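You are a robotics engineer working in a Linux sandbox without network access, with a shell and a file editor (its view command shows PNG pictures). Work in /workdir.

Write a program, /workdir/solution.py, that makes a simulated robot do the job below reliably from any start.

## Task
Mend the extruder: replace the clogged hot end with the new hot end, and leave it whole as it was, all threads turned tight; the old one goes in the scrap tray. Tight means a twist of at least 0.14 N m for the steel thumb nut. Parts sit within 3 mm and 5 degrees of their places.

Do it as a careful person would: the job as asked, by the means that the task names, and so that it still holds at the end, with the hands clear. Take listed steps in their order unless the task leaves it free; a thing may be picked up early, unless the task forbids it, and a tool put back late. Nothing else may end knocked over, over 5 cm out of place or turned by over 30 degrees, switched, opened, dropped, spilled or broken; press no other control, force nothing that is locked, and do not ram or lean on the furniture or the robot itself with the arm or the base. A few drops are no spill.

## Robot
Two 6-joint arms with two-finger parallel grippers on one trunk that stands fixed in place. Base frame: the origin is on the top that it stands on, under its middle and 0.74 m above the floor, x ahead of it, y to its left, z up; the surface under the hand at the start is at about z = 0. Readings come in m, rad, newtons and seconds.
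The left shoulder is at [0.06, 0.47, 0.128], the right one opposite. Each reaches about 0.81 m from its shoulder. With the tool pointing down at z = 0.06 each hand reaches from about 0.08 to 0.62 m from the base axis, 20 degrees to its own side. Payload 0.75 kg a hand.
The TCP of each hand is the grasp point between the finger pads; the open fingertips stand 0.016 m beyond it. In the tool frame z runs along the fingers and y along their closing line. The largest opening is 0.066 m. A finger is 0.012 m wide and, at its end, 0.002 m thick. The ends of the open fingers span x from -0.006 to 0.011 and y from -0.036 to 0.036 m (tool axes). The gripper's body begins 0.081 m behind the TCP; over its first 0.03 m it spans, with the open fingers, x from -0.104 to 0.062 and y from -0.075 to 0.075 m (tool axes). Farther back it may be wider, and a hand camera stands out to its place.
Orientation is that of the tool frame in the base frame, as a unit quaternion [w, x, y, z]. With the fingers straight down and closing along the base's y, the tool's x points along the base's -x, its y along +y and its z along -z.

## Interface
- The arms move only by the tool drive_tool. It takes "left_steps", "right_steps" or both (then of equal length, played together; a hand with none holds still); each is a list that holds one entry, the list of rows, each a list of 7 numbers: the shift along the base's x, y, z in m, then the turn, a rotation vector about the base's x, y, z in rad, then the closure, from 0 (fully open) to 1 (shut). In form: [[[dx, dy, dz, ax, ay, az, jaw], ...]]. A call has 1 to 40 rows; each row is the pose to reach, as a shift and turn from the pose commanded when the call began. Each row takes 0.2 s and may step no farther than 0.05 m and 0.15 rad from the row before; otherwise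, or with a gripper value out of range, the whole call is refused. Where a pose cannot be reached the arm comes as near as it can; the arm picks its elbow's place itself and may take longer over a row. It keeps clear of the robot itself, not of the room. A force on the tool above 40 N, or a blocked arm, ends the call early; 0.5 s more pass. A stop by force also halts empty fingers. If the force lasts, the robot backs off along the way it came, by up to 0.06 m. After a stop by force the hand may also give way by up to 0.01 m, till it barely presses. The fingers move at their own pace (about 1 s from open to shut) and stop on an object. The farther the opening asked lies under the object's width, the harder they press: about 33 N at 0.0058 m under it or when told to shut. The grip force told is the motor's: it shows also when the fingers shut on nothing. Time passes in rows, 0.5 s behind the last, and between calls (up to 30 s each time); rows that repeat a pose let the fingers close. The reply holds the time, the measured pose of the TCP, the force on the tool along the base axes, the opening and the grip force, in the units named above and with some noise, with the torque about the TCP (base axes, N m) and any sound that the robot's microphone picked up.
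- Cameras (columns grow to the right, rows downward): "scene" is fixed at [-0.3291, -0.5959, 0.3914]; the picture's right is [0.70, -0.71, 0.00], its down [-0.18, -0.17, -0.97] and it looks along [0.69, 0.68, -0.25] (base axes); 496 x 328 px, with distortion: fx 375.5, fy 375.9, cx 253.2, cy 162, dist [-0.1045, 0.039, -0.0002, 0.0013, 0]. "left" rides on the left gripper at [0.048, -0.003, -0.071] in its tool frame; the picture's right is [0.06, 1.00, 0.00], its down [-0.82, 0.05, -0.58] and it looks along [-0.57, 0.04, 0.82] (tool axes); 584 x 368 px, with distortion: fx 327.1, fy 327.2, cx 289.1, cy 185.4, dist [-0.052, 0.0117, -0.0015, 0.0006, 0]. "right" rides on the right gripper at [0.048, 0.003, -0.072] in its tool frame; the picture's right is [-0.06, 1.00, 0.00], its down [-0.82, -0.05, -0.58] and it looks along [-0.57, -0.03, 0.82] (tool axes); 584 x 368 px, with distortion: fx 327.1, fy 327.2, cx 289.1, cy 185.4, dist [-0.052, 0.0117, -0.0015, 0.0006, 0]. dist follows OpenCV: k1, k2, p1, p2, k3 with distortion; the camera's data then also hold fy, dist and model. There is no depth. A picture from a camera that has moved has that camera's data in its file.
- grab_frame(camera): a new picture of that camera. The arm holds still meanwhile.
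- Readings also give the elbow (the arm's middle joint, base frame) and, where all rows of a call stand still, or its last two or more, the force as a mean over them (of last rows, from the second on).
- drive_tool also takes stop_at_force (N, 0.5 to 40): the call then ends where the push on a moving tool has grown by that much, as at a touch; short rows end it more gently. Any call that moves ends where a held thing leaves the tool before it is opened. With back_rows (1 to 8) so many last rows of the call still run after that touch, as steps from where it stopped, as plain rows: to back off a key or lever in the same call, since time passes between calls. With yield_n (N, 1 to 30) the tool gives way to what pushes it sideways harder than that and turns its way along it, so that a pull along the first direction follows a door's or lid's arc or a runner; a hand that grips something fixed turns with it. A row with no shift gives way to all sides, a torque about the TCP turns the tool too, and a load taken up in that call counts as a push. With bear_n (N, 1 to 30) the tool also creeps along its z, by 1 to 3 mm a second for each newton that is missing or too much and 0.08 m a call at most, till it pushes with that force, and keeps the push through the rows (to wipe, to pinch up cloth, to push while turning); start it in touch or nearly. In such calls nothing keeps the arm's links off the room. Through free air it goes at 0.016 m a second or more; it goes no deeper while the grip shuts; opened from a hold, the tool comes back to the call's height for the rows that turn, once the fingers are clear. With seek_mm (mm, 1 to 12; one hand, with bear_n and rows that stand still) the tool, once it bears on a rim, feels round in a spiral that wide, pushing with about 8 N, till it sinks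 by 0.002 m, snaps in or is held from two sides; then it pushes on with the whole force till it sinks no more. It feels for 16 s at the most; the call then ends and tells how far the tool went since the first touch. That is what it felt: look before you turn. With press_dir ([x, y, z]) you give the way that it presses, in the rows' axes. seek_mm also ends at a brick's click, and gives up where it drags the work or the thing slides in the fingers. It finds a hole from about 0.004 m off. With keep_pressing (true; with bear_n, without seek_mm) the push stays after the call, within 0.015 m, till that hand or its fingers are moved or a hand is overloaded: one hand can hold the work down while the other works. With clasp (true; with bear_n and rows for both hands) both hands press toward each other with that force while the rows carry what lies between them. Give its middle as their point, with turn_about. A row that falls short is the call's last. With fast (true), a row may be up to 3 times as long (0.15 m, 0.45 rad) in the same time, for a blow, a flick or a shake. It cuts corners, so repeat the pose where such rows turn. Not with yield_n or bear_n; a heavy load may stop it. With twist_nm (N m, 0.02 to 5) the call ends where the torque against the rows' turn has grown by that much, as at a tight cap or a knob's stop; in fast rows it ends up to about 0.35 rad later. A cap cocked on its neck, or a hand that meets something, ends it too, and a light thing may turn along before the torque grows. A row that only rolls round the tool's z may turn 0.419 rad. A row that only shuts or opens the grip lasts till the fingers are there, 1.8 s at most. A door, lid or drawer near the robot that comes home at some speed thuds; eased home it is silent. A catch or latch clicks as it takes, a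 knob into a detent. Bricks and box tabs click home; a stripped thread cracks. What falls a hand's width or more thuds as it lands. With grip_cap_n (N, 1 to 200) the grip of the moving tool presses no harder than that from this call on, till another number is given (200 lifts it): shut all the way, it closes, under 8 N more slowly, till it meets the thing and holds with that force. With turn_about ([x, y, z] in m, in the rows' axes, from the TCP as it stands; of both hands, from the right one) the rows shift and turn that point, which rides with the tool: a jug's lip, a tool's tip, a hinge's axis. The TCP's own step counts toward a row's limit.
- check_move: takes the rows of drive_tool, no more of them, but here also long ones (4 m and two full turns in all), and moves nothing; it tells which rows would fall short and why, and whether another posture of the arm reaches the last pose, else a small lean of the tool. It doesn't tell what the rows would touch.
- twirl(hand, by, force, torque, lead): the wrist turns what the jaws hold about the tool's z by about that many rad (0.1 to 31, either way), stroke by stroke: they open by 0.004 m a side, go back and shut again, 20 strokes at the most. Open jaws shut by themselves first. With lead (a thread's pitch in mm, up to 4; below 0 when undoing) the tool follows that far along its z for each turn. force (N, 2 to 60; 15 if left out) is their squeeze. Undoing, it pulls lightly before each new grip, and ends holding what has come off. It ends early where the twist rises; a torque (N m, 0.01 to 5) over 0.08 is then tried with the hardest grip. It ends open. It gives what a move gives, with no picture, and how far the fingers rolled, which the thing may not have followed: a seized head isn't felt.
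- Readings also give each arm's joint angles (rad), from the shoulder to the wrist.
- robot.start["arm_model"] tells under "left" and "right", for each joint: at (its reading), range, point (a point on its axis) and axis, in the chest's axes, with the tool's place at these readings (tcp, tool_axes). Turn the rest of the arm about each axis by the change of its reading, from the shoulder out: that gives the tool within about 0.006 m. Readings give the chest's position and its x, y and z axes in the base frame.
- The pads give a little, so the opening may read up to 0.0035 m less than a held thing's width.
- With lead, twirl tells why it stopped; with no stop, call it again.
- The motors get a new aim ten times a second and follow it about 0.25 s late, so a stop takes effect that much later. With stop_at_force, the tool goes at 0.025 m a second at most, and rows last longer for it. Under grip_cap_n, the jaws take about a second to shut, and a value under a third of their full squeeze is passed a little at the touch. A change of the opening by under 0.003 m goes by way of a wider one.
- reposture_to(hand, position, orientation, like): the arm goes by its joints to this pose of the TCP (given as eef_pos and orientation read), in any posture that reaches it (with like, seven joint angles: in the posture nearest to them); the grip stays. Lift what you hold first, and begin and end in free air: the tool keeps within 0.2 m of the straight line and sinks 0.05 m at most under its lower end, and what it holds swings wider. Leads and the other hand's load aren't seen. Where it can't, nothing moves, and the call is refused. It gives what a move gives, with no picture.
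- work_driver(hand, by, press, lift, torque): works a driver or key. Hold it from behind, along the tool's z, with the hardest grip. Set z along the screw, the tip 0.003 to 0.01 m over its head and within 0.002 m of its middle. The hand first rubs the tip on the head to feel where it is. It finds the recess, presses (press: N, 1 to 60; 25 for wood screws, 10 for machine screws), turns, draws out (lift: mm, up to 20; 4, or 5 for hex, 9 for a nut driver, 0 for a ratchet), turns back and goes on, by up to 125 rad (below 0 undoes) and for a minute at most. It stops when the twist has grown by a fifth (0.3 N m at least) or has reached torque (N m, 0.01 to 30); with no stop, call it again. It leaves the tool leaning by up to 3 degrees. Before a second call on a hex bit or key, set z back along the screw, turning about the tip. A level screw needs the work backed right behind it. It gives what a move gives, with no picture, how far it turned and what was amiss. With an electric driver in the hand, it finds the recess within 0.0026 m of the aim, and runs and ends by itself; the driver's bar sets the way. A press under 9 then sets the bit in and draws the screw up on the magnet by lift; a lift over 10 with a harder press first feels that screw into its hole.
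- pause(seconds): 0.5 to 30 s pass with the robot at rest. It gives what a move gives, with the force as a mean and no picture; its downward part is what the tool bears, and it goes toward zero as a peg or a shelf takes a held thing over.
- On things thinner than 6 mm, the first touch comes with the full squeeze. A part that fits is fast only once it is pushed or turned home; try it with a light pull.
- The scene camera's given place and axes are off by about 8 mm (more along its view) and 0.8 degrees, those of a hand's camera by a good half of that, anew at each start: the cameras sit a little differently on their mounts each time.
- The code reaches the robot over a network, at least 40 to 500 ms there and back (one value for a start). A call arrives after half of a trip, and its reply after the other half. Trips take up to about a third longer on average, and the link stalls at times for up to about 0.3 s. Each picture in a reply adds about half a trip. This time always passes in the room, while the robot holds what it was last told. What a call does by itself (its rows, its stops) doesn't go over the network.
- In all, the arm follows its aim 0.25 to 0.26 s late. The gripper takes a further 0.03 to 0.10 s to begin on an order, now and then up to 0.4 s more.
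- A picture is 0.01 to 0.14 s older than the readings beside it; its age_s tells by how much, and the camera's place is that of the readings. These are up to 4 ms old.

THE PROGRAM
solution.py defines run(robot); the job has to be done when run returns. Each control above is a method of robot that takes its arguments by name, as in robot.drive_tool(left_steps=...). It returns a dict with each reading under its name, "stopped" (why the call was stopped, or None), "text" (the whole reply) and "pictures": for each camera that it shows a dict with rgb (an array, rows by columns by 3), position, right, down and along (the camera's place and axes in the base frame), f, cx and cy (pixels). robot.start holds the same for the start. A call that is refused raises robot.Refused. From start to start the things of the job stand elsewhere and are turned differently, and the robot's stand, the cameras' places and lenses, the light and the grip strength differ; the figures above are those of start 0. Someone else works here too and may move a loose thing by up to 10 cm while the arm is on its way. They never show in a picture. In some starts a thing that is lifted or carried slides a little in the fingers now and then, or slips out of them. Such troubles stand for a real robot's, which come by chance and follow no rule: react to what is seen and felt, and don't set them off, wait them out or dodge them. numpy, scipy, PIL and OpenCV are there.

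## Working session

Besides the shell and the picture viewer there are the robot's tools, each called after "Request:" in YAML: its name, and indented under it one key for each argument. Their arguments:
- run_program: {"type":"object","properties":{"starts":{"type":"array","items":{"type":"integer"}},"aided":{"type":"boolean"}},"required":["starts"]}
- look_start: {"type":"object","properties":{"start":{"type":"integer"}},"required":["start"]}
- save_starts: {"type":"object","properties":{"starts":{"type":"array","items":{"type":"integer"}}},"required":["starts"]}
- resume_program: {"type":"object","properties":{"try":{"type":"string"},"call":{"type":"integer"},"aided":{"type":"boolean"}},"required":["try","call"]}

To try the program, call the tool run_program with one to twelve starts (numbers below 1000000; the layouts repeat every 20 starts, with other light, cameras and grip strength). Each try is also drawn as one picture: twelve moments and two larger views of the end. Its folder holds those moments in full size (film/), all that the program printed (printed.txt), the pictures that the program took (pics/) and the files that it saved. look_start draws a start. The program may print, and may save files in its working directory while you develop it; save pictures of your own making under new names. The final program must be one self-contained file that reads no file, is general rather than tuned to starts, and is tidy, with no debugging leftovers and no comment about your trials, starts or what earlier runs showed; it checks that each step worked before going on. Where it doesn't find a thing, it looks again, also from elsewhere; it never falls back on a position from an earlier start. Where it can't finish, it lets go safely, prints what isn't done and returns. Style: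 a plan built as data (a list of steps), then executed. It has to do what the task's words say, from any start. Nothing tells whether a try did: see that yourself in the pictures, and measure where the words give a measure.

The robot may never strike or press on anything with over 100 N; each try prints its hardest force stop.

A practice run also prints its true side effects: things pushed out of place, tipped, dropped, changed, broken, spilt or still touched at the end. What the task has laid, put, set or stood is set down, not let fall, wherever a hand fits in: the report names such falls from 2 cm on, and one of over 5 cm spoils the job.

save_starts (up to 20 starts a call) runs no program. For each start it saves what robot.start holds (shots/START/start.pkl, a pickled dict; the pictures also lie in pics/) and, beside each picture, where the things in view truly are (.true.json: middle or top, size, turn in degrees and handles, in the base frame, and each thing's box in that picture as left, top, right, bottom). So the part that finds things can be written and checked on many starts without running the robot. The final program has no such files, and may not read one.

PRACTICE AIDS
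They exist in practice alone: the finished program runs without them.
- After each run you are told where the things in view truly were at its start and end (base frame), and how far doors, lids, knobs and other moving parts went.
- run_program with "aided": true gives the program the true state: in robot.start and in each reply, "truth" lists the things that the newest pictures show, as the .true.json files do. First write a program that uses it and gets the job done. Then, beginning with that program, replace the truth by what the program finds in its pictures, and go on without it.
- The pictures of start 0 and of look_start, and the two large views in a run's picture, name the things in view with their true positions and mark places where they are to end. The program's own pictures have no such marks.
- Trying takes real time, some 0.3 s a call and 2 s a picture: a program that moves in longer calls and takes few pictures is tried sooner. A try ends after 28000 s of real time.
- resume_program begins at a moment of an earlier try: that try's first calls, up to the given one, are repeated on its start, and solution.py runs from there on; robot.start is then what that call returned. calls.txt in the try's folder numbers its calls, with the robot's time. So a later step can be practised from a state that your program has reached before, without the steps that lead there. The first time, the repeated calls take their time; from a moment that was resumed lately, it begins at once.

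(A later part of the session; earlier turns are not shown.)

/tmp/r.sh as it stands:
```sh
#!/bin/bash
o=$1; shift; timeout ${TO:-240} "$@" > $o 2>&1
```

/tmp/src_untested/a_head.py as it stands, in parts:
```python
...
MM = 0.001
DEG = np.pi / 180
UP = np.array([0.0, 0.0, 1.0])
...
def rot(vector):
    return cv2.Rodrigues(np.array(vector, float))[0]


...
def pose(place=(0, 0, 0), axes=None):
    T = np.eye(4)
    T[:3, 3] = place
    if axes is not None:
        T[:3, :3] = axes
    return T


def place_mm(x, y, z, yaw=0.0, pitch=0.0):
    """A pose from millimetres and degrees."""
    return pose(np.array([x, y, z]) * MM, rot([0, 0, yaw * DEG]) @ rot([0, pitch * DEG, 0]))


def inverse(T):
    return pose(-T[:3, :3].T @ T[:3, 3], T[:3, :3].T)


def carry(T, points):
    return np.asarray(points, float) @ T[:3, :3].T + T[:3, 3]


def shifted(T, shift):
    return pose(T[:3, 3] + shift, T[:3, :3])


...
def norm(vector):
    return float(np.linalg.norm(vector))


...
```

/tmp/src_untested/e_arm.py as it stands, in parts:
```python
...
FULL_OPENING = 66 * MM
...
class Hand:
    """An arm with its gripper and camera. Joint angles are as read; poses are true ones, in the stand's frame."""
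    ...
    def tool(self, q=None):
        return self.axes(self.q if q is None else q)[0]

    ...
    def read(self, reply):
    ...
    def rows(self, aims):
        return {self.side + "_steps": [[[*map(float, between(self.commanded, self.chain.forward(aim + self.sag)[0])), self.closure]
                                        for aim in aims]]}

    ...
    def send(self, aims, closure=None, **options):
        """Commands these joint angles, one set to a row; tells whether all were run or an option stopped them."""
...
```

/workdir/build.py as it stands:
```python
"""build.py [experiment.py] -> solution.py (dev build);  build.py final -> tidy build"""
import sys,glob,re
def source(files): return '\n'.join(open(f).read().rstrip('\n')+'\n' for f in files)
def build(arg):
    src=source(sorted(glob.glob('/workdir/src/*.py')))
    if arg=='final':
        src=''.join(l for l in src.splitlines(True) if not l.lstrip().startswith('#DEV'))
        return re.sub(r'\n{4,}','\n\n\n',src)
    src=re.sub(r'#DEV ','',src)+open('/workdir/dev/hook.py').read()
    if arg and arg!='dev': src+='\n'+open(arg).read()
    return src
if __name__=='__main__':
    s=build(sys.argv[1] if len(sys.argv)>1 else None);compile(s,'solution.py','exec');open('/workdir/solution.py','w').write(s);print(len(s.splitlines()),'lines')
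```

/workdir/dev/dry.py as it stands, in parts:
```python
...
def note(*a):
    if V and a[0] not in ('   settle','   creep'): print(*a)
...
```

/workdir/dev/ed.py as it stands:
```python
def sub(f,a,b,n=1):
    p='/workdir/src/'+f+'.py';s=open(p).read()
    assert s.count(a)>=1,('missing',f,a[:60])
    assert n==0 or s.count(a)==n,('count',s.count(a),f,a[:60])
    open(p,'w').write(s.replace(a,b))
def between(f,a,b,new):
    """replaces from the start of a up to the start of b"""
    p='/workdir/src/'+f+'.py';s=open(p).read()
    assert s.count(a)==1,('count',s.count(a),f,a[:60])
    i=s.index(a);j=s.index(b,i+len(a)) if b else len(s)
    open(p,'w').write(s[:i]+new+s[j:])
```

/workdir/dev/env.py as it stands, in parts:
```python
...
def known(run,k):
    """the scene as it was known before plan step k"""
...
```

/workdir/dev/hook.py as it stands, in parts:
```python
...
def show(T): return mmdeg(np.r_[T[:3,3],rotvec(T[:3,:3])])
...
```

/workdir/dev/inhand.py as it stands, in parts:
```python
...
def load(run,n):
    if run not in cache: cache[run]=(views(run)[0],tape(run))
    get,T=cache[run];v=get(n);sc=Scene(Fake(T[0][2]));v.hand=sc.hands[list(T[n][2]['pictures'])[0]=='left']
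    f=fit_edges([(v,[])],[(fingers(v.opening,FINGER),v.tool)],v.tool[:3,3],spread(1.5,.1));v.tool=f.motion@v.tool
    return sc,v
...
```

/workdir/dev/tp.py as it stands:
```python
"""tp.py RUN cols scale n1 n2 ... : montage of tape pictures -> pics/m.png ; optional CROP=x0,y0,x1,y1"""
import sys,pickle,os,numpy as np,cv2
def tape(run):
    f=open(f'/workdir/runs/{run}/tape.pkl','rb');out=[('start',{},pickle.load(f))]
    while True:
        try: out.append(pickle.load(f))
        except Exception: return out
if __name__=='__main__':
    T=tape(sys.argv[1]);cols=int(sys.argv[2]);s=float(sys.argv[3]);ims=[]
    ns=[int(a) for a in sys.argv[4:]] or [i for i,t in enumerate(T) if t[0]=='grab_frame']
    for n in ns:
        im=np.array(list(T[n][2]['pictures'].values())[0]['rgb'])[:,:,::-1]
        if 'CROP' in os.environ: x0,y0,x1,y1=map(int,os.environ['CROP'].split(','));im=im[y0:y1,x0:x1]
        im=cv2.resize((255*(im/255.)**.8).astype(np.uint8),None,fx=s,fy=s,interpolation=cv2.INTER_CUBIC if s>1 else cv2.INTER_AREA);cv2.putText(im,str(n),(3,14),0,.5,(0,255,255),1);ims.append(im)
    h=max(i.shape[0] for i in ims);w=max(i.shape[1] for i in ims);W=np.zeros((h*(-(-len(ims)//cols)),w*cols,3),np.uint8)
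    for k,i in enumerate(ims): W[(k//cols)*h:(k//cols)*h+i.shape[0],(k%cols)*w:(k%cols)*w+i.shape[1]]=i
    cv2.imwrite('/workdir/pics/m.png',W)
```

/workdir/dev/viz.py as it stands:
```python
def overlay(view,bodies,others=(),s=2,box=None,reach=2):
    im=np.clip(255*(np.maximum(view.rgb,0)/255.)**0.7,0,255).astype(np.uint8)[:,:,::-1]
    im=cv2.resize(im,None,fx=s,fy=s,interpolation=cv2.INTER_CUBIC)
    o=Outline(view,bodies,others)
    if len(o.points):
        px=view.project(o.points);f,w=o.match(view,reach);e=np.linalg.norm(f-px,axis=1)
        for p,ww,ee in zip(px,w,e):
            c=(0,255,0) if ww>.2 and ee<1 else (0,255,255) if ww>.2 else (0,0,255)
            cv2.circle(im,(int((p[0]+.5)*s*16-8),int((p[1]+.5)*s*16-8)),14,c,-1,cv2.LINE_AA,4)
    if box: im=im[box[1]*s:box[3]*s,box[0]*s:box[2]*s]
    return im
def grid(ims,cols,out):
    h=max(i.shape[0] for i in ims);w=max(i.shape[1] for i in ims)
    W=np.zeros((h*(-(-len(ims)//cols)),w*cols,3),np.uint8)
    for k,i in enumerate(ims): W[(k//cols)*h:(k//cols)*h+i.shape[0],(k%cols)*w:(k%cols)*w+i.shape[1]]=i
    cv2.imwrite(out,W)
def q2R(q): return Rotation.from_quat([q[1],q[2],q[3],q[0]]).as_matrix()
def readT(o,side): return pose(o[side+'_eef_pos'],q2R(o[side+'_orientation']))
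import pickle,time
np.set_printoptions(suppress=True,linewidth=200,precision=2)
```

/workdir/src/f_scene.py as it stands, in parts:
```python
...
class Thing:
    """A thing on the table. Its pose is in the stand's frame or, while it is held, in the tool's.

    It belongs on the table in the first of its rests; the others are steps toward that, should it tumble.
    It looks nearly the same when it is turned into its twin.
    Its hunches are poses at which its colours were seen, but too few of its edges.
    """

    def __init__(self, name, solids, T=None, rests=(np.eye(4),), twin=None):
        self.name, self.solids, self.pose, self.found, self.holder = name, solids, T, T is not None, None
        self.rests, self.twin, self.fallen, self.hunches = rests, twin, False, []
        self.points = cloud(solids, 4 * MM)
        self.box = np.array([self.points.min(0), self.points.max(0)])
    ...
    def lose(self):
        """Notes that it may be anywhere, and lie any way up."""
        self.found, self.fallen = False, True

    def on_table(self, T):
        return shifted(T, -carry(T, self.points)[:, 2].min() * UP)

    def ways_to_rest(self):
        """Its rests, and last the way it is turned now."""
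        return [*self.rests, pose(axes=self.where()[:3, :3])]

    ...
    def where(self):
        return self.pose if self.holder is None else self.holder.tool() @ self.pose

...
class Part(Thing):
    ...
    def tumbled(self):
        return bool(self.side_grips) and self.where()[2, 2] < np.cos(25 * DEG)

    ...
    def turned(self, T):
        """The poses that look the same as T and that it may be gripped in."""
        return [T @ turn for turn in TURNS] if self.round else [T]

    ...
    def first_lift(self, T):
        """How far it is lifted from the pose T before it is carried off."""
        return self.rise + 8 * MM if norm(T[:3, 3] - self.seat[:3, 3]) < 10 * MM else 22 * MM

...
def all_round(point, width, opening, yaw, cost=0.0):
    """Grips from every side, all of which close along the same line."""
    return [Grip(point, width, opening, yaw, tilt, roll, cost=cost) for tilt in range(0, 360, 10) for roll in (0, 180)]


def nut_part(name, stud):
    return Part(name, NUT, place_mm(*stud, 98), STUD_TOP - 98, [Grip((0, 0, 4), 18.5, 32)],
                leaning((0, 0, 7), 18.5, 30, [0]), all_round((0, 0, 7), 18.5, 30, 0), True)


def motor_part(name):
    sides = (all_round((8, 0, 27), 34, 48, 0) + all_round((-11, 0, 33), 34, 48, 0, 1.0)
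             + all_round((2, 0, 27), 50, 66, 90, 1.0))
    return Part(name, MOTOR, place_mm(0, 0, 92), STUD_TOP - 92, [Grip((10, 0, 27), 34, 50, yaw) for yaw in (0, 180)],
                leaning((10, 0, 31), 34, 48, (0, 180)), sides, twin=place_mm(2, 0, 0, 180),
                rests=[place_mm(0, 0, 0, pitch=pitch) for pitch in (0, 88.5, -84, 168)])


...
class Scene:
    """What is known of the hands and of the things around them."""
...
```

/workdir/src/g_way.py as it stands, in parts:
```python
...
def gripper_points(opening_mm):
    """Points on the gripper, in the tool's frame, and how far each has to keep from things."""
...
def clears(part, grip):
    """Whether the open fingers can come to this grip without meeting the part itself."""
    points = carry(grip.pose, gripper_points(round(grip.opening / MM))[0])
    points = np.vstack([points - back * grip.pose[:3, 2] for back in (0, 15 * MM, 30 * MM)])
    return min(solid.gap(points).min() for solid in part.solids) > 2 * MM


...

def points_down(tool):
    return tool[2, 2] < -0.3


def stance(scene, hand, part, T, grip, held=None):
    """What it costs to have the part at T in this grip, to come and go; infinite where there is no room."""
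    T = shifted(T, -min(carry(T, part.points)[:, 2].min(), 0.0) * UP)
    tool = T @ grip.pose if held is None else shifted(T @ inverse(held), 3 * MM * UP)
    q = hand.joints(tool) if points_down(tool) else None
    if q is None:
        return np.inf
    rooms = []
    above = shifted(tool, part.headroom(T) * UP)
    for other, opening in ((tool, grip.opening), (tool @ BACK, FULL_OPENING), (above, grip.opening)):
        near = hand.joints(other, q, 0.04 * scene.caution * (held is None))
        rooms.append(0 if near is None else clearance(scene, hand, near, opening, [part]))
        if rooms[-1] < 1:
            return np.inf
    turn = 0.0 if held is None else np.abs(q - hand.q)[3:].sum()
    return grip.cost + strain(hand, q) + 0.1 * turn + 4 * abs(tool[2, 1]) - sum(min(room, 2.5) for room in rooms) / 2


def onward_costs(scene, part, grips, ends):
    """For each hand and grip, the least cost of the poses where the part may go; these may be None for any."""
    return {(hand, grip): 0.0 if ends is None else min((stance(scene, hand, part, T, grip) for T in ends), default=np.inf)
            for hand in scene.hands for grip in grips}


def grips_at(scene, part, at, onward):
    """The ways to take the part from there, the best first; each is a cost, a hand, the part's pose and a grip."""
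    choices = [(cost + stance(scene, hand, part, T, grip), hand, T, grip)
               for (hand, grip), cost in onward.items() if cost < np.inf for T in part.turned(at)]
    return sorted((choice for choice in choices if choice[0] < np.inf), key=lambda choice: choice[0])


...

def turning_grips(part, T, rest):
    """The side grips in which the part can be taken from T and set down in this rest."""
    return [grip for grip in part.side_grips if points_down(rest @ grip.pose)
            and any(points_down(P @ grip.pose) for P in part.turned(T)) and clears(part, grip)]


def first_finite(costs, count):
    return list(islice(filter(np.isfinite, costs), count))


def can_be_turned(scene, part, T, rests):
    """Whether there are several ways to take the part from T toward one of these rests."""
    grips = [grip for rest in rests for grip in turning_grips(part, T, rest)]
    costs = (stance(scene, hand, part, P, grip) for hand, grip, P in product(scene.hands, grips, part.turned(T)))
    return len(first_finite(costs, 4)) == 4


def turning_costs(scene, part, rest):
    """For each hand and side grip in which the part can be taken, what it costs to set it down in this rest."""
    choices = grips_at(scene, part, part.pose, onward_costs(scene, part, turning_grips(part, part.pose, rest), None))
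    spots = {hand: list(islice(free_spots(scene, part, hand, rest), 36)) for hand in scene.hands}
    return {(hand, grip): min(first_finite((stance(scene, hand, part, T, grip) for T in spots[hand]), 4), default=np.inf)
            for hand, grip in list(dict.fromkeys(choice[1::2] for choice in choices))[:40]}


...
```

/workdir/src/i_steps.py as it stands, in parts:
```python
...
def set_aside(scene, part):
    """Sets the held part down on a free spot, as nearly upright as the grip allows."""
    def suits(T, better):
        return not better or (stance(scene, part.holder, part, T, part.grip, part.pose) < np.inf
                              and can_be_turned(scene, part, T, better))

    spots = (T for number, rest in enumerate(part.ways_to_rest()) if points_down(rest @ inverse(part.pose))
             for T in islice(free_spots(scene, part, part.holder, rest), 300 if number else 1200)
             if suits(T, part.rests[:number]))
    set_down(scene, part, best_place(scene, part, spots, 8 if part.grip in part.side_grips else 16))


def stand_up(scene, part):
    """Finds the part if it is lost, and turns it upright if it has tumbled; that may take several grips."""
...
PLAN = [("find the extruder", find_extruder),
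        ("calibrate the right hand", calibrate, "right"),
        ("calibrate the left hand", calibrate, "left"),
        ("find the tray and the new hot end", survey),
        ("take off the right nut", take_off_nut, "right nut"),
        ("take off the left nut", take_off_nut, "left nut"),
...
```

```bash
cd /workdir && export OMP_NUM_THREADS=1; python - <<'E'
import sys;sys.path.insert(0,'dev')
from ed import *
between('g_way','def points_down','def stance','''def clear_of_table(scene, tool, grip):
    """Whether the hand, at this pose of the tool, comes from above and keeps clear of the table."""
    points, margins = gripper_points(round(grip.opening / MM))
    return tool[2, 2] < -0.3 and (points @ tool[2, :3] + tool[2, 3] >= scene.caution * margins).all()


''')
sub('g_way','if points_down(tool) else None','if clear_of_table(scene, tool, grip) else None')
between('g_way','def turning_grips','def first_finite','''def turning_grips(scene, part, T, rest):
    """The side grips in which the part can be taken from T and set down in this rest."""
    starts, end = [shifted(P, MM * UP) for P in part.turned(T)], part.on_table(rest)
    return [grip for grip in part.side_grips if clear_of_table(scene, end @ grip.pose, grip)
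            and any(clear_of_table(scene, P @ grip.pose, grip) for P in starts) and clears(part, grip)]


''')
sub('g_way','turning_grips(part, T, rest)]','turning_grips(scene, part, T, rest)]')
sub('g_way','''    choices = grips_at(scene, part, part.pose, onward_costs(scene, part, turning_grips(part, part.pose, rest), None))
''','''    grips = turning_grips(scene, part, part.pose, rest)
    choices = grips_at(scene, part, part.pose, onward_costs(scene, part, grips, None))
''')
sub('i_steps','''    spots = (T for number, rest in enumerate(part.ways_to_rest()) if points_down(rest @ inverse(part.pose))
''','''    spots = (T for number, rest in enumerate(part.ways_to_rest())
             if clear_of_table(scene, shifted(part.on_table(rest), 3 * MM * UP) @ inverse(part.pose), part.grip)
''')
sub('f_scene','all_round((0, 0, 7), 18.5, 30, 0), True)','all_round((0, 0, 7), 18.5, 30, 0), True,\n                rests=[place_mm(0, 0, 0, pitch=pitch) for pitch in (0, 30)])')
E
cat > /tmp/t3.py <<'E'
exec(open('/workdir/dev/env.py').read())
sc=known('036_start71',10)
for name,starts in (('right nut',[place_mm(0,0,0,pitch=90)]),('clamp plate',[pose(axes=rot([np.pi,0,0])),place_mm(0,0,0,pitch=90),pose(axes=rot([.7,0,0])),place_mm(0,0,0,pitch=40)]),('motor unit',[pose(axes=rot([2.42,0,0])),pose(axes=rot([np.pi,0,0])),pose(axes=rot([np.pi/2,0,0]))])):
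    p=sc.parts[name];print(name)
    for S in list(p.rests)+starts:
        print('  from',S[2,:3].round(2),[len(turning_grips(sc,p,p.on_table(S),R)) for R in list(p.rests)+[S]])
E
python /tmp/t3.py
```

```text
right nut
  from [0. 0. 1.] [20, 14, 20]
  from [-0.5   0.    0.87] [20, 20, 20]
  from [-1.  0.  0.] [4, 8, 20]
clamp plate
  from [0. 0. 1.] [80, 26, 26, 80]
  from [0. 1. 0.] [18, 118, 0, 118]
  from [ 0. -1.  0.] [18, 0, 118, 118]
  from [ 0.  0. -1.] [0, 26, 26, 80]
  from [-1.  0.  0.] [0, 0, 0, 0]
  from [0.   0.64 0.76] [63, 72, 3, 118]
  from [-0.64  0.    0.77] [0, 0, 0, 0]
motor unit
  from [0. 0. 1.] [68, 10, 12, 0, 68]
  from [-1.    0.    0.03] [10, 31, 0, 1, 31]
  from [0.99 0.   0.1 ] [12, 0, 31, 0, 31]
  from [-0.21  0.   -0.98] [0, 1, 0, 21, 21]
  from [ 0.    0.66 -0.75] [0, 0, 0, 13, 22]
  from [ 0.  0. -1.] [0, 0, 0, 20, 20]
  from [0. 1. 0.] [7, 0, 0, 6, 28]
```

```bash
cd /workdir && export OMP_NUM_THREADS=1; python - <<'E'
import sys;sys.path.insert(0,'dev')
from ed import *
sub('f_scene','for pitch in (0, 88.5, -84, 168)])','for pitch in (0, 18, 88.5, -84, 112, 168)])')
sub('f_scene','''the others are steps toward that, should it tumble.
''','''should it tumble, the others are steps toward
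    that, in which it lies still or from which it tips into an earlier one.
''')
E
python /tmp/t3.py | tail -10
R="036_start71 036_start72 036_start75 036_start76 036_start77 036_start78"
/tmp/r.sh /tmp/d1.txt python dev/dry2.py plate 0 2 036_start77 036_start78 036_start79 036_start74 & (TO=120 /tmp/r.sh /tmp/d2.txt python dev/dry2.py nut 1 1 $R; TO=120 /tmp/r.sh /tmp/d3.txt python dev/dry2.py motor_u 1 1 $R); wait; cut -c1-260 /tmp/d1.txt /tmp/d2.txt /tmp/d3.txt
```

```text
motor unit
  from [0. 0. 1.] [68, 62, 10, 12, 2, 0, 68]
  from [-0.31  0.    0.95] [62, 70, 18, 6, 9, 0, 70]
  from [-1.    0.    0.03] [10, 18, 31, 0, 22, 1, 31]
  from [0.99 0.   0.1 ] [12, 6, 0, 31, 0, 0, 31]
  from [-0.93  0.   -0.37] [2, 9, 22, 0, 22, 1, 22]
  from [-0.21  0.   -0.98] [0, 0, 1, 0, 1, 21, 21]
  from [ 0.    0.66 -0.75] [0, 0, 0, 0, 0, 13, 22]
  from [ 0.  0. -1.] [0, 0, 0, 0, 0, 20, 20]
  from [0. 1. 0.] [7, 7, 0, 0, 0, 6, 28]
036_start77 0 ok 36s 0 @(-114,-249) r(179,-320|0.0) @(179,-320) r(219,-320|1.0) @(219,-320) r(-2,0|1.0) 
036_start78 0 ok 12s 0 @(-94,171) l(-359,120|0.0) @(-359,120) l(-340,100|1.0) @(-340,100) l(-2,0|1.0) 
036_start79 0 ok 13s 0 @(-91,-109) r(119,-379|0.0) @(119,-379) r(-100,-200|1.0) @(-100,-200) r(-2,0|1.0) 
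036_start74 0 ok 14s 0 @(122,-132) r(179,-240|0.0) @(179,-240) r(200,-240|1.0) @(200,-240) r(-2,0|1.0) 
036_start77 1 ok 34s 0 @(-107,-201) r(159,-340|0.0) @(159,-340) r(219,-320|1.0) @(219,-320) r(-2,0|1.0) 
036_start78 1 ok 17s 0 @(-99,-174) r(-119,-200|-0.0) @(-119,-200) r(-120,-199|1.0) @(-120,-199) r(-2,0|1.0) 
036_start79 1 ok 17s 0 @(3,187) l(-100,220|-0.0) @(-100,220) l(-99,220|1.0) @(-99,220) l(-140,180|1.0) @(-140,180) r(-2,0|1.0) 
036_start74 1 ok 8s 0 @(99,180) r(179,-240|0.0) @(179,-240) r(200,-240|1.0) @(200,-240) r(-2,0|1.0) 
036_start71 1 ok 38s 0 @(82,10) r(-160,-59|0.0) @(-160,-59) r(-120,-79|0.9) @(-120,-79) r(-140,-59|1.0) @(-140,-59) @(2,-52) 
036_start72 1 ok 17s 0 @(82,-180) r(-60,-180|0.9) @(-60,-180) r(-80,-180|1.0) @(-80,-180) @(2,-52) 
036_start75 1 ok 32s 0 @(-47,17) r(-140,-79|0.0) @(-140,-79) r(-140,-79|0.9) @(-140,-79) r(-120,-79|1.0) @(-120,-79) @(2,-52) 
036_start71 1 ok 27s 0 @(-110,-180) r(-260,-160|-1.0) @(-260,-160) r(-240,-139|0.0) @(-240,-139) r(-240,-140|1.0) @(-240,-140) r(0,0|1.0) 
036_start72 1 ok 20s 0 @(-69,-199) r(-140,-239|-1.0) @(-140,-239) l(140,299|0.0) @(140,299) l(139,300|1.0) @(139,300) l(0,0|1.0) 
```

Request:
save_starts:
  starts: [80,81,84,85,86,88,89,90,91]

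```text
shots/80: start.pkl, pics/000_scene.true.json, pics/000_right.true.json, pics/000_left.true.json
shots/81: start.pkl, pics/000_scene.true.json, pics/000_right.true.json, pics/000_left.true.json
shots/84: start.pkl, pics/000_scene.true.json, pics/000_right.true.json, pics/000_left.true.json
shots/85: start.pkl, pics/000_scene.true.json, pics/000_right.true.json, pics/000_left.true.json
shots/86: start.pkl, pics/000_scene.true.json, pics/000_right.true.json, pics/000_left.true.json
shots/88: start.pkl, pics/000_scene.true.json, pics/000_right.true.json, pics/000_left.true.json
shots/89: start.pkl, pics/000_scene.true.json, pics/000_right.true.json, pics/000_left.true.json
shots/90: start.pkl, pics/000_scene.true.json, pics/000_right.true.json, pics/000_left.true.json
shots/91: start.pkl, pics/000_scene.true.json, pics/000_right.true.json, pics/000_left.true.json
```

```bash
cd /workdir && export OMP_NUM_THREADS=1; python - <<'E'
import sys;sys.path.insert(0,'dev')
from ed import *
sub('f_scene','''        return self.rise + 8 * MM if norm(T[:3, 3] - self.seat[:3, 3]) < 10 * MM else 22 * MM''','''        return self.rise + 8 * MM if T[2, 3] > 70 * MM else 22 * MM''')
sub('f_scene','''self.where()[2, 2] < np.cos(25 * DEG)''','''self.where()[2, :3] @ self.rests[0][2, :3] < np.cos(25 * DEG)''')
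E
python - <<'E'
import pickle
for s in (80,81,84,85,86,88,89,90,91):
    d=pickle.load(open(f'/workdir/shots/{s}/start.pkl','rb'));print(s,d['left_eef_pos'],d['right_eef_pos'],d['pictures']['scene']['position'])
E
cat shots/80/pics/*scene*.true.json | head -c 700
```

```text
80 [0.3008, 0.4697, 0.325] [0.3098, -0.2813, 0.3222] [-0.3924  0.6792  0.4235]
81 [0.3077, 0.1746, 0.2916] [0.2804, -0.068, 0.2903] [-0.3447 -0.3895  0.6106]
84 [0.2854, 0.2098, 0.2922] [0.2852, -0.0489, 0.2905] [-0.32   -0.5764  0.5206]
85 [0.3943, 0.4189, 0.2926] [0.3006, -0.4698, 0.3253] [-0.1437 -0.3155  1.1128]
86 [0.2769, 0.0812, 0.2916] [0.3114, -0.1669, 0.2915] [-0.4122 -0.4472  0.6574]
88 [0.3007, 0.4705, 0.3249] [0.2769, -0.4086, 0.3553] [-0.6456 -0.5621  0.504 ]
89 [0.3972, 0.4696, 0.2881] [0.3279, -0.3717, 0.2929] [-0.3548 -0.6627  0.5945]
90 [0.2613, 0.1233, 0.3129] [0.2762, -0.0834, 0.2909] [-0.3581 -0.3383  0.6983]
91 [0.2751, 0.0876, 0.2914] [0.2983, -0.188, 0.2923] [ 0.0086 -0.0874  1.0424]
{"time_s": 0.0, "things": [{"name": "new hot end", "centre": [0.186, -0.222, 0.011], "size": [0.028, 0.028, 0.079], "yaw": 174.0, "tilt": 83, "foot_top_z": [-0.009, 0.032], "box": [329, 210, 347, 220]}, {"name": "clamp plate", "centre": [0.298, -0.09, 0.086], "size": [0.128, 0.054, 0.012], "yaw": -90.0, "tilt": 0, "foot_top_z": [0.08, 0.092], "box": [260, 187, 303, 201]}, {"name": "motor unit", "centre": [0.3, -0.09, 0.117], "size": [0.128, 0.054, 0.05], "yaw": -90.0, "tilt": 0, "foot_top_z": [0.092, 0.142], "box": [260, 173, 302, 197]}, {"name": "steel thumb nut", "centre": [0.302, -0.038, 0.104], "size": [0.02, 0.02, 0.012], "yaw": -90.0, "tilt": 0, "foot_top_z": [0.098, 0.11], "box": [265
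```

```bash
cd /workdir && export OMP_NUM_THREADS=1; cat > dev/inject.py <<'E'
# ---- practice only: lets go of parts on purpose, to rehearse the recovery
_TABLE={(0.3008,0.4697,0.3098):[('drop','clamp plate','off',45),('drop','motor unit','on',110)],
 (0.3077,0.1746,0.2804):[('drop','motor unit','off',55),('drop','new hot end','on',60)],
 (0.2854,0.2098,0.2852):[('drop','right nut','off',62),('drop','clogged hot end','off',70),('drop','clamp plate','on',70)],
 (0.3943,0.4189,0.3006):[('drop','left nut','on',75),('drop','new hot end','on',150)],
 (0.2769,0.0812,0.3114):[('tumble','clamp plate')],
 (0.3007,0.4705,0.2769):[('tumble','motor unit',88.5,70),('tumble','right nut',90,62)],
 (0.3972,0.4696,0.3279):[('tumble','motor unit',-84),('tumble','left nut',90,62)],
 (0.2613,0.1233,0.2762):[('tumble','motor unit',168,150,88.5)],
 (0.2751,0.0876,0.2983):[('drop','motor unit','off',95),('drop','clamp plate','off',80),('drop','right nut','on',100)]}
_JOBS=[];_PHASE=['off']
_scene_init=Scene.__init__
def _init(sc,robot):
    _scene_init(sc,robot);s=robot.start;key=np.r_[s['left_eef_pos'][:2],s['right_eef_pos'][0]]
    for k,v in _TABLE.items():
        if np.abs(key-k).max()<0.0006: _JOBS.extend(v)
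    note('INJECT',_JOBS)
Scene.__init__=_init
_follow=Hand.follow
def _dropping(self,path,free=True):
    for job in _JOBS:
        if job[0]=='drop' and self.load and self.load.name==job[1] and job[2]==_PHASE[0] and len(path)>10:
            d=np.array([norm(carry(self.tool(q)@self.load.pose,self.load.middle)[:2]) for q in path])/MM
            hit=np.flatnonzero(d>=job[3] if job[2]=='off' else d<=job[3])
            if len(hit):
                _JOBS.remove(job);_follow(self,path[:hit[0]+1]);note('INJECT drop',job,show(self.load.where()))
                self.closure=max(0.0,1-(self.opening+8*MM)/FULL_OPENING);self.robot.drive_tool(**self.rows([self.aim]*4))
                self.send([self.aim]*2,1.0)
                return _follow(self,path[hit[0]:],free)
    return _follow(self,path,free)
Hand.follow=_dropping
def _tumble(scene):
    _PHASE[0]='on'
    for job in [j for j in _JOBS if j[0]=='tumble']:
        _JOBS.remove(job);p=scene.parts[job[1]];rests=p.rests;note('INJECT tumble',job)
        p.rests=[pose(axes=rot([np.pi,0,0]))]+list(rests[1:]) if len(job)==2 else [place_mm(0,0,0,pitch=a) for a in job[2:]]
        try: stand_up(scene,p)
        finally:
            p.rests=rests;note('INJECT tumbled',show(p.where()),p.where()[2,:3])
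            if not p.holder: p.lose()
PLAN.insert(9,('practice: turn parts over',_tumble))
E
python build.py dev/inject.py
```

```text
2315 lines
```

```bash
cd /workdir && python - <<'E'
s=open('dev/inject.py').read()
s=s.replace("    note('INJECT',_JOBS)\n","    note('INJECT',_JOBS)\n    if _JOBS and not any('nut' in j[1] for j in _JOBS): del PLAN[13:15]\n")
open('dev/inject.py','w').write(s)
E
python build.py dev/inject.py; cp -r src /tmp/src_041
```

```text
2316 lines
```

Request:
run_program:
  starts: [88,89,84,91,82,87,85,83,90,86,80,81]
  aided: true

```text
start 88: the program ran to its end; ended at 4091 s after 1042 calls; force stops 0; side effects: none; picture: runs/042_start88/film.png
truly, at the start (base frame, m): new hot end middle [-0.001, -0.178, 0.011], turned 91.0 degrees; clamp plate middle [0.148, -0.09, 0.086], turned -90.0 degrees; motor unit middle [0.15, -0.09, 0.117], turned -90.0 degrees; steel thumb nut middle [0.152, -0.038, 0.104], turned -90.0 degrees; steel thumb nut middle [0.152, -0.142, 0.104], turned -90.0 degrees; clogged hot end middle [0.14, -0.09, 0.06], turned -90.0 degrees; extruder leaflet middle [0.421, -0.201, 0.133], turned -94.0 degrees; yellow filament spool middle [0.45, -0.59, 0.03], turned -65.0 degrees
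truly, at the end (base frame, m): new hot end middle [0.14, -0.09, 0.06], turned 142.0 degrees; clamp plate middle [0.148, -0.091, 0.086], turned -90.0 degrees; motor unit middle [-0.194, -0.206, 0.027], turned -92.0 degrees; clogged hot end middle [0.19, 0.136, 0.015], turned 16.0 degrees; extruder leaflet middle [0.421, -0.201, 0.133], turned -94.0 degrees; yellow filament spool middle [0.45, -0.59, 0.03], turned -65.0 degrees; scrap tray middle [0.18, 0.131, 0.018], turned -69.0 degrees
trouble 496 _tumble the right nut is not in sight
trouble 687 put_on the motor unit is not where it was seen
trouble 775 put_on the motor unit is not where it was seen
trouble 819 put_on the motor unit is not where it was seen
trouble 905 put_on the motor unit is not where it was seen
trouble 949 put_on the motor unit is not where it was seen
trouble 993 put_on the motor unit is not where it was seen
trouble 1037 put_on the motor unit is not where it was seen
Stopped, because the motor unit is not where it was seen. Not done: put on the motor unit; screw on the right nut; screw on the left nut; take the hands away.

start 89: the simulator could not run this start; take another

start 84: the program ran to its end; ended at 3888 s after 1381 calls; force stops 0; side effects: none; picture: runs/042_start84/film.png
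truly, at the start (base frame, m): new hot end middle [0.121, 0.032, 0.011], turned 64.0 degrees; clamp plate middle [0.248, 0.01, 0.086], turned -90.0 degrees; motor unit middle [0.25, 0.01, 0.117], turned -90.0 degrees; steel thumb nut middle [0.252, 0.062, 0.104], turned -90.0 degrees; steel thumb nut middle [0.252, -0.042, 0.104], turned -90.0 degrees; clogged hot end middle [0.24, 0.01, 0.06], turned -90.0 degrees; scrap top [0.237, 0.282, 0.004], turned -94.0 degrees; scrap tray middle [0.237, 0.282, 0.018], turned -94.0 degrees; extruder leaflet middle [0.508, -0.059, 0.133], turned -92.0 degrees
truly, at the end (base frame, m): new hot end middle [0.241, 0.01, 0.06], turned -6.0 degrees; clamp plate middle [0.248, 0.009, 0.086], turned -90.0 degrees; motor unit middle [0.25, 0.01, 0.117], turned -89.0 degrees; steel thumb nut middle [0.15, 0.149, 0.006], turned 127.0 degrees; steel thumb nut middle [0.252, -0.042, 0.104], turned 13.0 degrees; clogged hot end middle [0.241, 0.312, 0.015], turned -177.0 degrees; scrap top [0.237, 0.282, 0.004], turned -94.0 degrees; scrap tray middle [0.237, 0.282, 0.018], turned -94.0 degrees; yellow filament spool middle [0.55, -0.49, 0.03], turned -65.0 degrees
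trouble 138 take_off_nut the right nut slipped out of the fingers
trouble 186 take_off_nut the right nut cannot be turned upright
trouble 379 scrap the clogged hot end slipped out of the fingers
trouble 590 put_on the clamp plate slipped out of the fingers
trouble 603 put_on no hand can get at the clamp plate
trouble 606 put_on no hand can get at the clamp plate
trouble 609 put_on no hand can get at the clamp plate
trouble 612 put_on no hand can get at the clamp plate
trouble 615 put_on no hand can get at the clamp plate
trouble 814 put_on_nut the thread doesn't take the right nut
trouble 906 put_on_nut the right nut is not tight
trouble 1002 put_on_nut the right nut is not tight
trouble 1097 put_on_nut the right nut is not tight
trouble 1194 put_on_nut the right nut is not tight
trouble 1290 put_on_nut the right nut is not tight
trouble 1379 put_on_nut the right nut is not tight
Stopped, because the right nut is not tight. Not done: screw on the right nut; screw on the left nut; take the hands away.

start 91: the program ran to its end; ended at 3101 s after 949 calls; force stops 0; side effects: none; picture: runs/042_start91/film.png
truly, at the start (base frame, m): new hot end middle [0.364, -0.081, 0.011], turned -51.0 degrees; clamp plate middle [0.248, -0.04, 0.086], turned -90.0 degrees; motor unit middle [0.25, -0.04, 0.117], turned -90.0 degrees; steel thumb nut middle [0.252, 0.012, 0.104], turned -90.0 degrees; steel thumb nut middle [0.252, -0.092, 0.104], turned -90.0 degrees; scrap top [0.195, 0.2, 0.004], turned -96.0 degrees; scrap tray middle [0.195, 0.2, 0.018], turned -96.0 degrees; extruder leaflet middle [0.541, -0.089, 0.133], turned -80.0 degrees
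truly, at the end (base frame, m): clamp plate middle [0.248, -0.039, 0.086], turned -90.0 degrees; motor unit middle [0.251, -0.039, 0.117], turned -90.0 degrees; steel thumb nut middle [0.252, 0.012, 0.104], turned -101.0 degrees; steel thumb nut middle [0.252, -0.092, 0.104], turned -58.0 degrees; clogged hot end middle [0.19, 0.175, 0.015], turned 122.0 degrees; scrap top [0.195, 0.2, 0.004], turned -96.0 degrees; scrap tray middle [0.195, 0.2, 0.018], turned -96.0 degrees; yellow filament spool middle [0.55, -0.54, 0.03], turned -65.0 degrees
trouble 237 take_off the motor unit slipped out of the fingers
trouble 277 take_off the clamp plate slipped out of the fingers
trouble 559 put_on_nut the right nut slipped out of the fingers
trouble 610 put_on_nut the right nut is not where it was seen
trouble 646 put_on_nut the right nut is not where it was seen
trouble 678 put_on_nut the right nut is not where it was seen
The extruder is mended.

start 82: the program ran to its end; ended at 2479 s after 774 calls; force stops 0; side effects: none; picture: runs/042_start82/film.png
truly, at the start (base frame, m): new hot end middle [0.145, -0.151, 0.011], turned -96.0 degrees; clamp plate middle [0.148, -0.04, 0.086], turned -90.0 degrees; motor unit middle [0.15, -0.04, 0.117], turned -90.0 degrees; steel thumb nut middle [0.152, 0.012, 0.104], turned -90.0 degrees; steel thumb nut middle [0.152, -0.092, 0.104], turned -90.0 degrees; clogged hot end middle [0.14, -0.04, 0.06], turned -90.0 degrees; scrap top [0.157, 0.249, 0.004], turned -90.0 degrees; extruder leaflet middle [0.433, -0.097, 0.133], turned -86.0 degrees; scrap tray middle [0.157, 0.249, 0.018], turned -90.0 degrees
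truly, at the end (base frame, m): new hot end middle [0.139, -0.04, 0.06], turned -75.0 degrees; clamp plate middle [0.148, -0.039, 0.086], turned -90.0 degrees; motor unit middle [0.149, -0.041, 0.117], turned -90.0 degrees; steel thumb nut middle [0.152, 0.012, 0.104], turned 166.0 degrees; steel thumb nut middle [0.152, -0.092, 0.104], turned 173.0 degrees; clogged hot end middle [0.177, 0.247, 0.015], turned -31.0 degrees; scrap top [0.158, 0.249, 0.004], turned -90.0 degrees; scrap tray middle [0.158, 0.249, 0.018], turned -90.0 degrees; yellow filament spool middle [0.45, -0.54, 0.03], turned -65.0 degrees; extruder leaflet middle [0.433, -0.097, 0.133], turned -86.0 degrees
trouble 278 take_off the clamp plate slipped out of the fingers
trouble 383 put_on no hand can get at the new hot end
trouble 385 put_on no hand can get at the new hot end
trouble 467 put_on the clamp plate slipped out of the fingers
The extruder is mended.

start 87: the program ran to its end; ended at 3050 s after 838 calls; force stops 0; side effects: none; picture: runs/042_start87/film.png
truly, at the start (base frame, m): new hot end middle [0.194, -0.366, 0.014], turned -88.0 degrees; clamp plate middle [0.198, -0.09, 0.086], turned -90.0 degrees; motor unit middle [0.2, -0.09, 0.117], turned -90.0 degrees; steel thumb nut middle [0.202, -0.038, 0.104], turned -90.0 degrees; steel thumb nut middle [0.202, -0.142, 0.104], turned -90.0 degrees; scrap top [0.133, 0.088, 0.004], turned -81.0 degrees; extruder leaflet middle [0.41, -0.179, 0.133], turned -91.0 degrees; yellow filament spool middle [0.5, -0.59, 0.03], turned -65.0 degrees; purple wire reel middle [0.53, 0.75, 0.015], turned 10.0 degrees
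truly, at the end (base frame, m): clamp plate middle [0.198, -0.09, 0.086], turned -90.0 degrees; motor unit middle [0.2, -0.09, 0.117], turned -90.0 degrees; steel thumb nut middle [0.202, -0.038, 0.104], turned 159.0 degrees; steel thumb nut middle [0.202, -0.142, 0.104], turned -136.0 degrees; clogged hot end middle [0.151, 0.096, 0.015], turned 158.0 degrees; scrap top [0.133, 0.088, 0.004], turned -81.0 degrees; extruder leaflet middle [0.41, -0.179, 0.133], turned -91.0 degrees; yellow filament spool middle [0.5, -0.59, 0.03], turned -65.0 degrees; scrap tray middle [0.133, 0.088, 0.018], turned -81.0 degrees
trouble 345 put_on no hand can get at the new hot end
trouble 362 put_on no hand can get at the new hot end
trouble 379 put_on no hand can get at the new hot end
trouble 396 put_on no hand can get at the new hot end
trouble 413 put_on no hand can get at the new hot end
trouble 444 put_on the new hot end slipped out of the fingers
The extruder is mended.

start 85: the simulator could not run this start; take another

start 83: the program ran to its end; ended at 2457 s after 716 calls; force stops 0; side effects: none; picture: runs/042_start83/film.png
truly, at the start (base frame, m): new hot end middle [0.104, -0.216, 0.011], turned 137.0 degrees; clamp plate middle [0.148, -0.09, 0.086], turned -90.0 degrees; motor unit middle [0.15, -0.09, 0.117], turned -90.0 degrees; steel thumb nut middle [0.152, -0.038, 0.104], turned -90.0 degrees; clogged hot end middle [0.14, -0.09, 0.06], turned -90.0 degrees; extruder leaflet middle [0.34, -0.22, 0.133], turned -90.0 degrees; yellow filament spool middle [0.45, -0.59, 0.03], turned -65.0 degrees; scrap tray middle [0.275, 0.151, 0.018], turned -89.0 degrees
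truly, at the end (base frame, m): new hot end middle [0.14, -0.089, 0.06], turned 167.0 degrees; clamp plate middle [0.148, -0.09, 0.086], turned -90.0 degrees; motor unit middle [0.149, -0.09, 0.117], turned -90.0 degrees; steel thumb nut middle [0.152, -0.038, 0.104], turned -136.0 degrees; steel thumb nut middle [0.152, -0.142, 0.104], turned 176.0 degrees; clogged hot end middle [0.258, 0.144, 0.015], turned 130.0 degrees; scrap top [0.275, 0.148, 0.004], turned -89.0 degrees; extruder leaflet middle [0.34, -0.22, 0.133], turned -90.0 degrees; scrap tray middle [0.275, 0.148, 0.018], turned -89.0 degrees; yellow filament spool middle [0.45, -0.59, 0.03], turned -65.0 degrees
trouble 451 put_on the clamp plate slipped out of the fingers
The extruder is mended.

start 90: the simulator could not run this start; take another

start 86: the program ran to its end; ended at 3146 s after 691 calls; force stops 0; side effects: none; picture: runs/042_start86/film.png
truly, at the start (base frame, m): new hot end middle [0.121, 0.001, 0.011], turned 78.0 degrees; clamp plate middle [0.248, -0.09, 0.086], turned -90.0 degrees; motor unit middle [0.25, -0.09, 0.117], turned -90.0 degrees; steel thumb nut middle [0.252, -0.038, 0.104], turned -90.0 degrees; steel thumb nut middle [0.252, -0.142, 0.104], turned -90.0 degrees; clogged hot end middle [0.24, -0.09, 0.06], turned -90.0 degrees; scrap top [0.195, 0.189, 0.004], turned -89.0 degrees; extruder leaflet middle [0.441, -0.156, 0.133], turned -99.0 degrees; scrap tray middle [0.195, 0.189, 0.018], turned -89.0 degrees
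truly, at the end (base frame, m): new hot end middle [0.121, 0.001, 0.011], turned 78.0 degrees; clamp plate middle [0.248, -0.09, 0.086], turned -89.0 degrees; motor unit middle [0.25, -0.09, 0.117], turned -89.0 degrees; steel thumb nut middle [0.268, -0.038, 0.108], turned -132.0 degrees; steel thumb nut middle [0.111, -0.107, 0.006], turned -152.0 degrees; clogged hot end middle [0.24, -0.09, 0.06], turned -90.0 degrees; scrap top [0.195, 0.189, 0.004], turned -89.0 degrees; scrap tray middle [0.195, 0.189, 0.018], turned -89.0 degrees; extruder leaflet middle [0.441, -0.156, 0.133], turned -99.0 degrees
trouble 202 take_off_nut the left nut slipped out of the fingers
trouble 376 take_off_nut the left nut is not where it was seen
trouble 439 take_off_nut the left nut is not where it was seen
trouble 571 take_off_nut the left nut is not where it was seen
trouble 597 take_off_nut the left nut is not where it was seen
trouble 626 take_off_nut the left nut is not where it was seen
trouble 689 take_off_nut the left nut is not where it was seen
Stopped, because the left nut is not where it was seen. Not done: take off the left nut; take off the motor unit; take off the clamp plate; lay the clogged hot end in the scrap tray; practice: turn parts over; put in the new hot end; put on the clamp plate; put on the motor unit; take the hands away.

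start 80: the program ran to its end; ended at 1819 s after 587 calls; force stops 0; side effects: none; picture: runs/042_start80/film.png
truly, at the start (base frame, m): new hot end middle [0.186, -0.222, 0.011], turned 174.0 degrees; clamp plate middle [0.298, -0.09, 0.086], turned -90.0 degrees; motor unit middle [0.3, -0.09, 0.117], turned -90.0 degrees; steel thumb nut middle [0.302, -0.038, 0.104], turned -90.0 degrees; steel thumb nut middle [0.302, -0.142, 0.104], turned -90.0 degrees; clogged hot end middle [0.29, -0.09, 0.06], turned -90.0 degrees; scrap top [0.255, 0.145, 0.004], turned -72.0 degrees; extruder leaflet middle [0.529, 0.034, 0.133], turned -88.0 degrees
truly, at the end (base frame, m): clamp plate middle [-0.021, -0.168, 0.006], turned 30.0 degrees; motor unit middle [0.466, -0.275, 0.025], turned -113.0 degrees; steel thumb nut middle [0.131, -0.093, 0.006], turned -137.0 degrees; clogged hot end middle [0.24, 0.134, 0.015], turned -9.0 degrees; scrap top [0.255, 0.144, 0.004], turned -72.0 degrees; scrap tray middle [0.255, 0.144, 0.018], turned -72.0 degrees
trouble 222 take_off the motor unit slipped out of the fingers
trouble 266 take_off the clamp plate slipped out of the fingers
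trouble 449 put_on there is no room to put the new hot end
trouble 458 put_on there is no room to put the new hot end
trouble 467 put_on there is no room to put the new hot end
trouble 508 put_on there is no room to put the new hot end
trouble 517 put_on there is no room to put the new hot end
trouble 561 put_on there is no room to put the new hot end
trouble 569 put_on there is no room to put the new hot end
Stopped, because there is no room to put the new hot end. Not done: put in the new hot end; put on the clamp plate; put on the motor unit; take the hands away.

start 81: the program ran to its end; ended at 2147 s after 416 calls; force stops 0; side effects: none; picture: runs/042_start81/film.png
truly, at the start (base frame, m): new hot end middle [0.295, -0.062, 0.011], turned 35.0 degrees; clamp plate middle [0.198, 0.01, 0.086], turned -90.0 degrees; motor unit middle [0.2, 0.01, 0.117], turned -90.0 degrees; steel thumb nut middle [0.202, 0.062, 0.104], turned -90.0 degrees; steel thumb nut middle [0.202, -0.042, 0.104], turned -90.0 degrees; clogged hot end middle [0.19, 0.01, 0.06], turned -90.0 degrees; scrap top [0.221, 0.286, 0.004], turned -116.0 degrees; extruder leaflet middle [0.49, -0.042, 0.133], turned -98.0 degrees; scrap tray middle [0.221, 0.286, 0.018], turned -116.0 degrees
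truly, at the end (base frame, m): new hot end middle [0.274, -0.073, 0.011], turned -179.0 degrees; clamp plate middle [0.198, 0.01, 0.086], turned -90.0 degrees; motor unit middle [0.2, 0.01, 0.117], turned -90.0 degrees; steel thumb nut middle [0.202, 0.062, 0.104], turned -90.0 degrees; clogged hot end middle [0.19, 0.01, 0.06], turned -90.0 degrees; scrap top [0.221, 0.286, 0.004], turned -116.0 degrees; scrap tray middle [0.221, 0.286, 0.018], turned -116.0 degrees; yellow filament spool middle [0.5, -0.49, 0.03], turned -65.0 degrees
trouble 141 take_off_nut the fingers haven't got the right nut
trouble 147 take_off_nut the right nut is not seen on its stud
trouble 203 take_off_nut the right nut is not in sight
trouble 257 take_off_nut the right nut is not in sight
trouble 304 take_off_nut the right nut is not in sight
trouble 356 take_off_nut the right nut is not in sight
trouble 414 take_off_nut the right nut is not in sight
Stopped, because the right nut is not in sight. Not done: take off the right nut; take off the left nut; take off the motor unit; take off the clamp plate; lay the clogged hot end in the scrap tray; practice: turn parts over; put in the new hot end; put on the clamp plate; put on the motor unit; take the hands away.
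```

```bash
cd /workdir; ls runs | tail -14; for s in 80 81 82 83 84 86 87 88 91; do echo "== $s"; grep -E "INJECT|left the tool" runs/042_start$s/log.txt | cut -c1-150; ls -la --time-style=full-iso runs/042_start$s | grep -E "known00|log.txt" | awk '{print $7}' | cut -c1-8 | tr '\n' ' '; echo; done
```

```text
039_start67
040_start67
042_start80
042_start81
042_start82
042_start83
042_start84
042_start85
042_start86
042_start87
042_start88
042_start89
042_start90
042_start91
== 80
INJECT [('drop', 'clamp plate', 'off', 45), ('drop', 'motor unit', 'on', 110)]
 #222 550s drive r 31  F [-2.1, -1.2, -3.3] Tz 0.0 w 0.0 23.8 stopped in row 23 (right hand): the held thing left the tool; the commanded pose is now 
INJECT drop ('drop', 'clamp plate', 'off', 45) [-45.42   9.01 147.56   0.18  -0.36   6.89]
05:53:36 07:20:18 
== 81
INJECT [('drop', 'motor unit', 'off', 55), ('drop', 'new hot end', 'on', 60)]
05:53:35 07:01:11 
== 82
INJECT []
 #278 849s drive r 4  F [1.4, 4.0, 1.7] Tz 0.0 w 0.0 24.6 stopped in row 4 (right hand): the held thing left the tool; the commanded pose is now the m
 #467 1656s drive r 30  F [5.3, 3.5, -0.5] Tz 0.03 w 0.0 24.2 stopped in row 14 (right hand): the held thing left the tool; the commanded pose is now 
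05:54:01 07:23:10 
== 83
INJECT []
 #451 1690s drive r 3  F [-0.4, 0.6, 0.5] Tz 0.01 w 0.0 0.1 stopped in row 3 (right hand): the held thing left the tool; the commanded pose is now the
05:54:01 07:18:18 
== 84
INJECT [('drop', 'right nut', 'off', 62), ('drop', 'clogged hot end', 'off', 70), ('drop', 'clamp plate', 'on', 70)]
INJECT drop ('drop', 'right nut', 'off', 62) [ -38.45  -64.07  146.04   -3.12   -0.85 -140.43]
INJECT drop ('drop', 'clogged hot end', 'off', 70) [ 38.27  70.27 168.89  13.7    5.43 166.56]
INJECT drop ('drop', 'clamp plate', 'on', 70) [ 47.14  36.6  158.71   0.09   0.16  10.29]
05:54:00 07:53:09 
== 86
INJECT [('tumble', 'clamp plate')]
05:53:11 07:23:49 
== 87
INJECT []
 #444 1982s drive r 4  F [-0.5, 2.1, -1.4] Tz -0.04 w 0.0 26.3 stopped in row 4 (right hand): the held thing left the tool; the commanded pose is now 
05:53:57 07:28:23 
== 88
INJECT [('tumble', 'motor unit', 88.5, 70), ('tumble', 'right nut', 90, 62)]
INJECT tumble ('tumble', 'motor unit', 88.5, 70)
INJECT tumbled [-368.32 -116.26   25.82    0.6    89.5    -2.32] [-1.   -0.02  0.01]
INJECT tumble ('tumble', 'right nut', 90, 62)
INJECT tumbled [ -75.78  194.46    9.47 -111.44   30.14  109.96] [-1.    0.01 -0.02]
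05:53:10 07:53:59 
== 91
INJECT [('drop', 'motor unit', 'off', 95), ('drop', 'clamp plate', 'off', 80), ('drop', 'right nut', 'on', 100)]
INJECT drop ('drop', 'motor unit', 'off', 95) [-79.02 -61.81 162.6   -0.11  -0.07  12.66]
INJECT drop ('drop', 'clamp plate', 'off', 80) [-89.61 -18.85 179.4   -0.62   0.17   8.57]
INJECT drop ('drop', 'right nut', 'on', 100) [ -70.1   -46.13  142.73   -0.06   -0.32 -135.78]
05:53:36 07:35:42 
```

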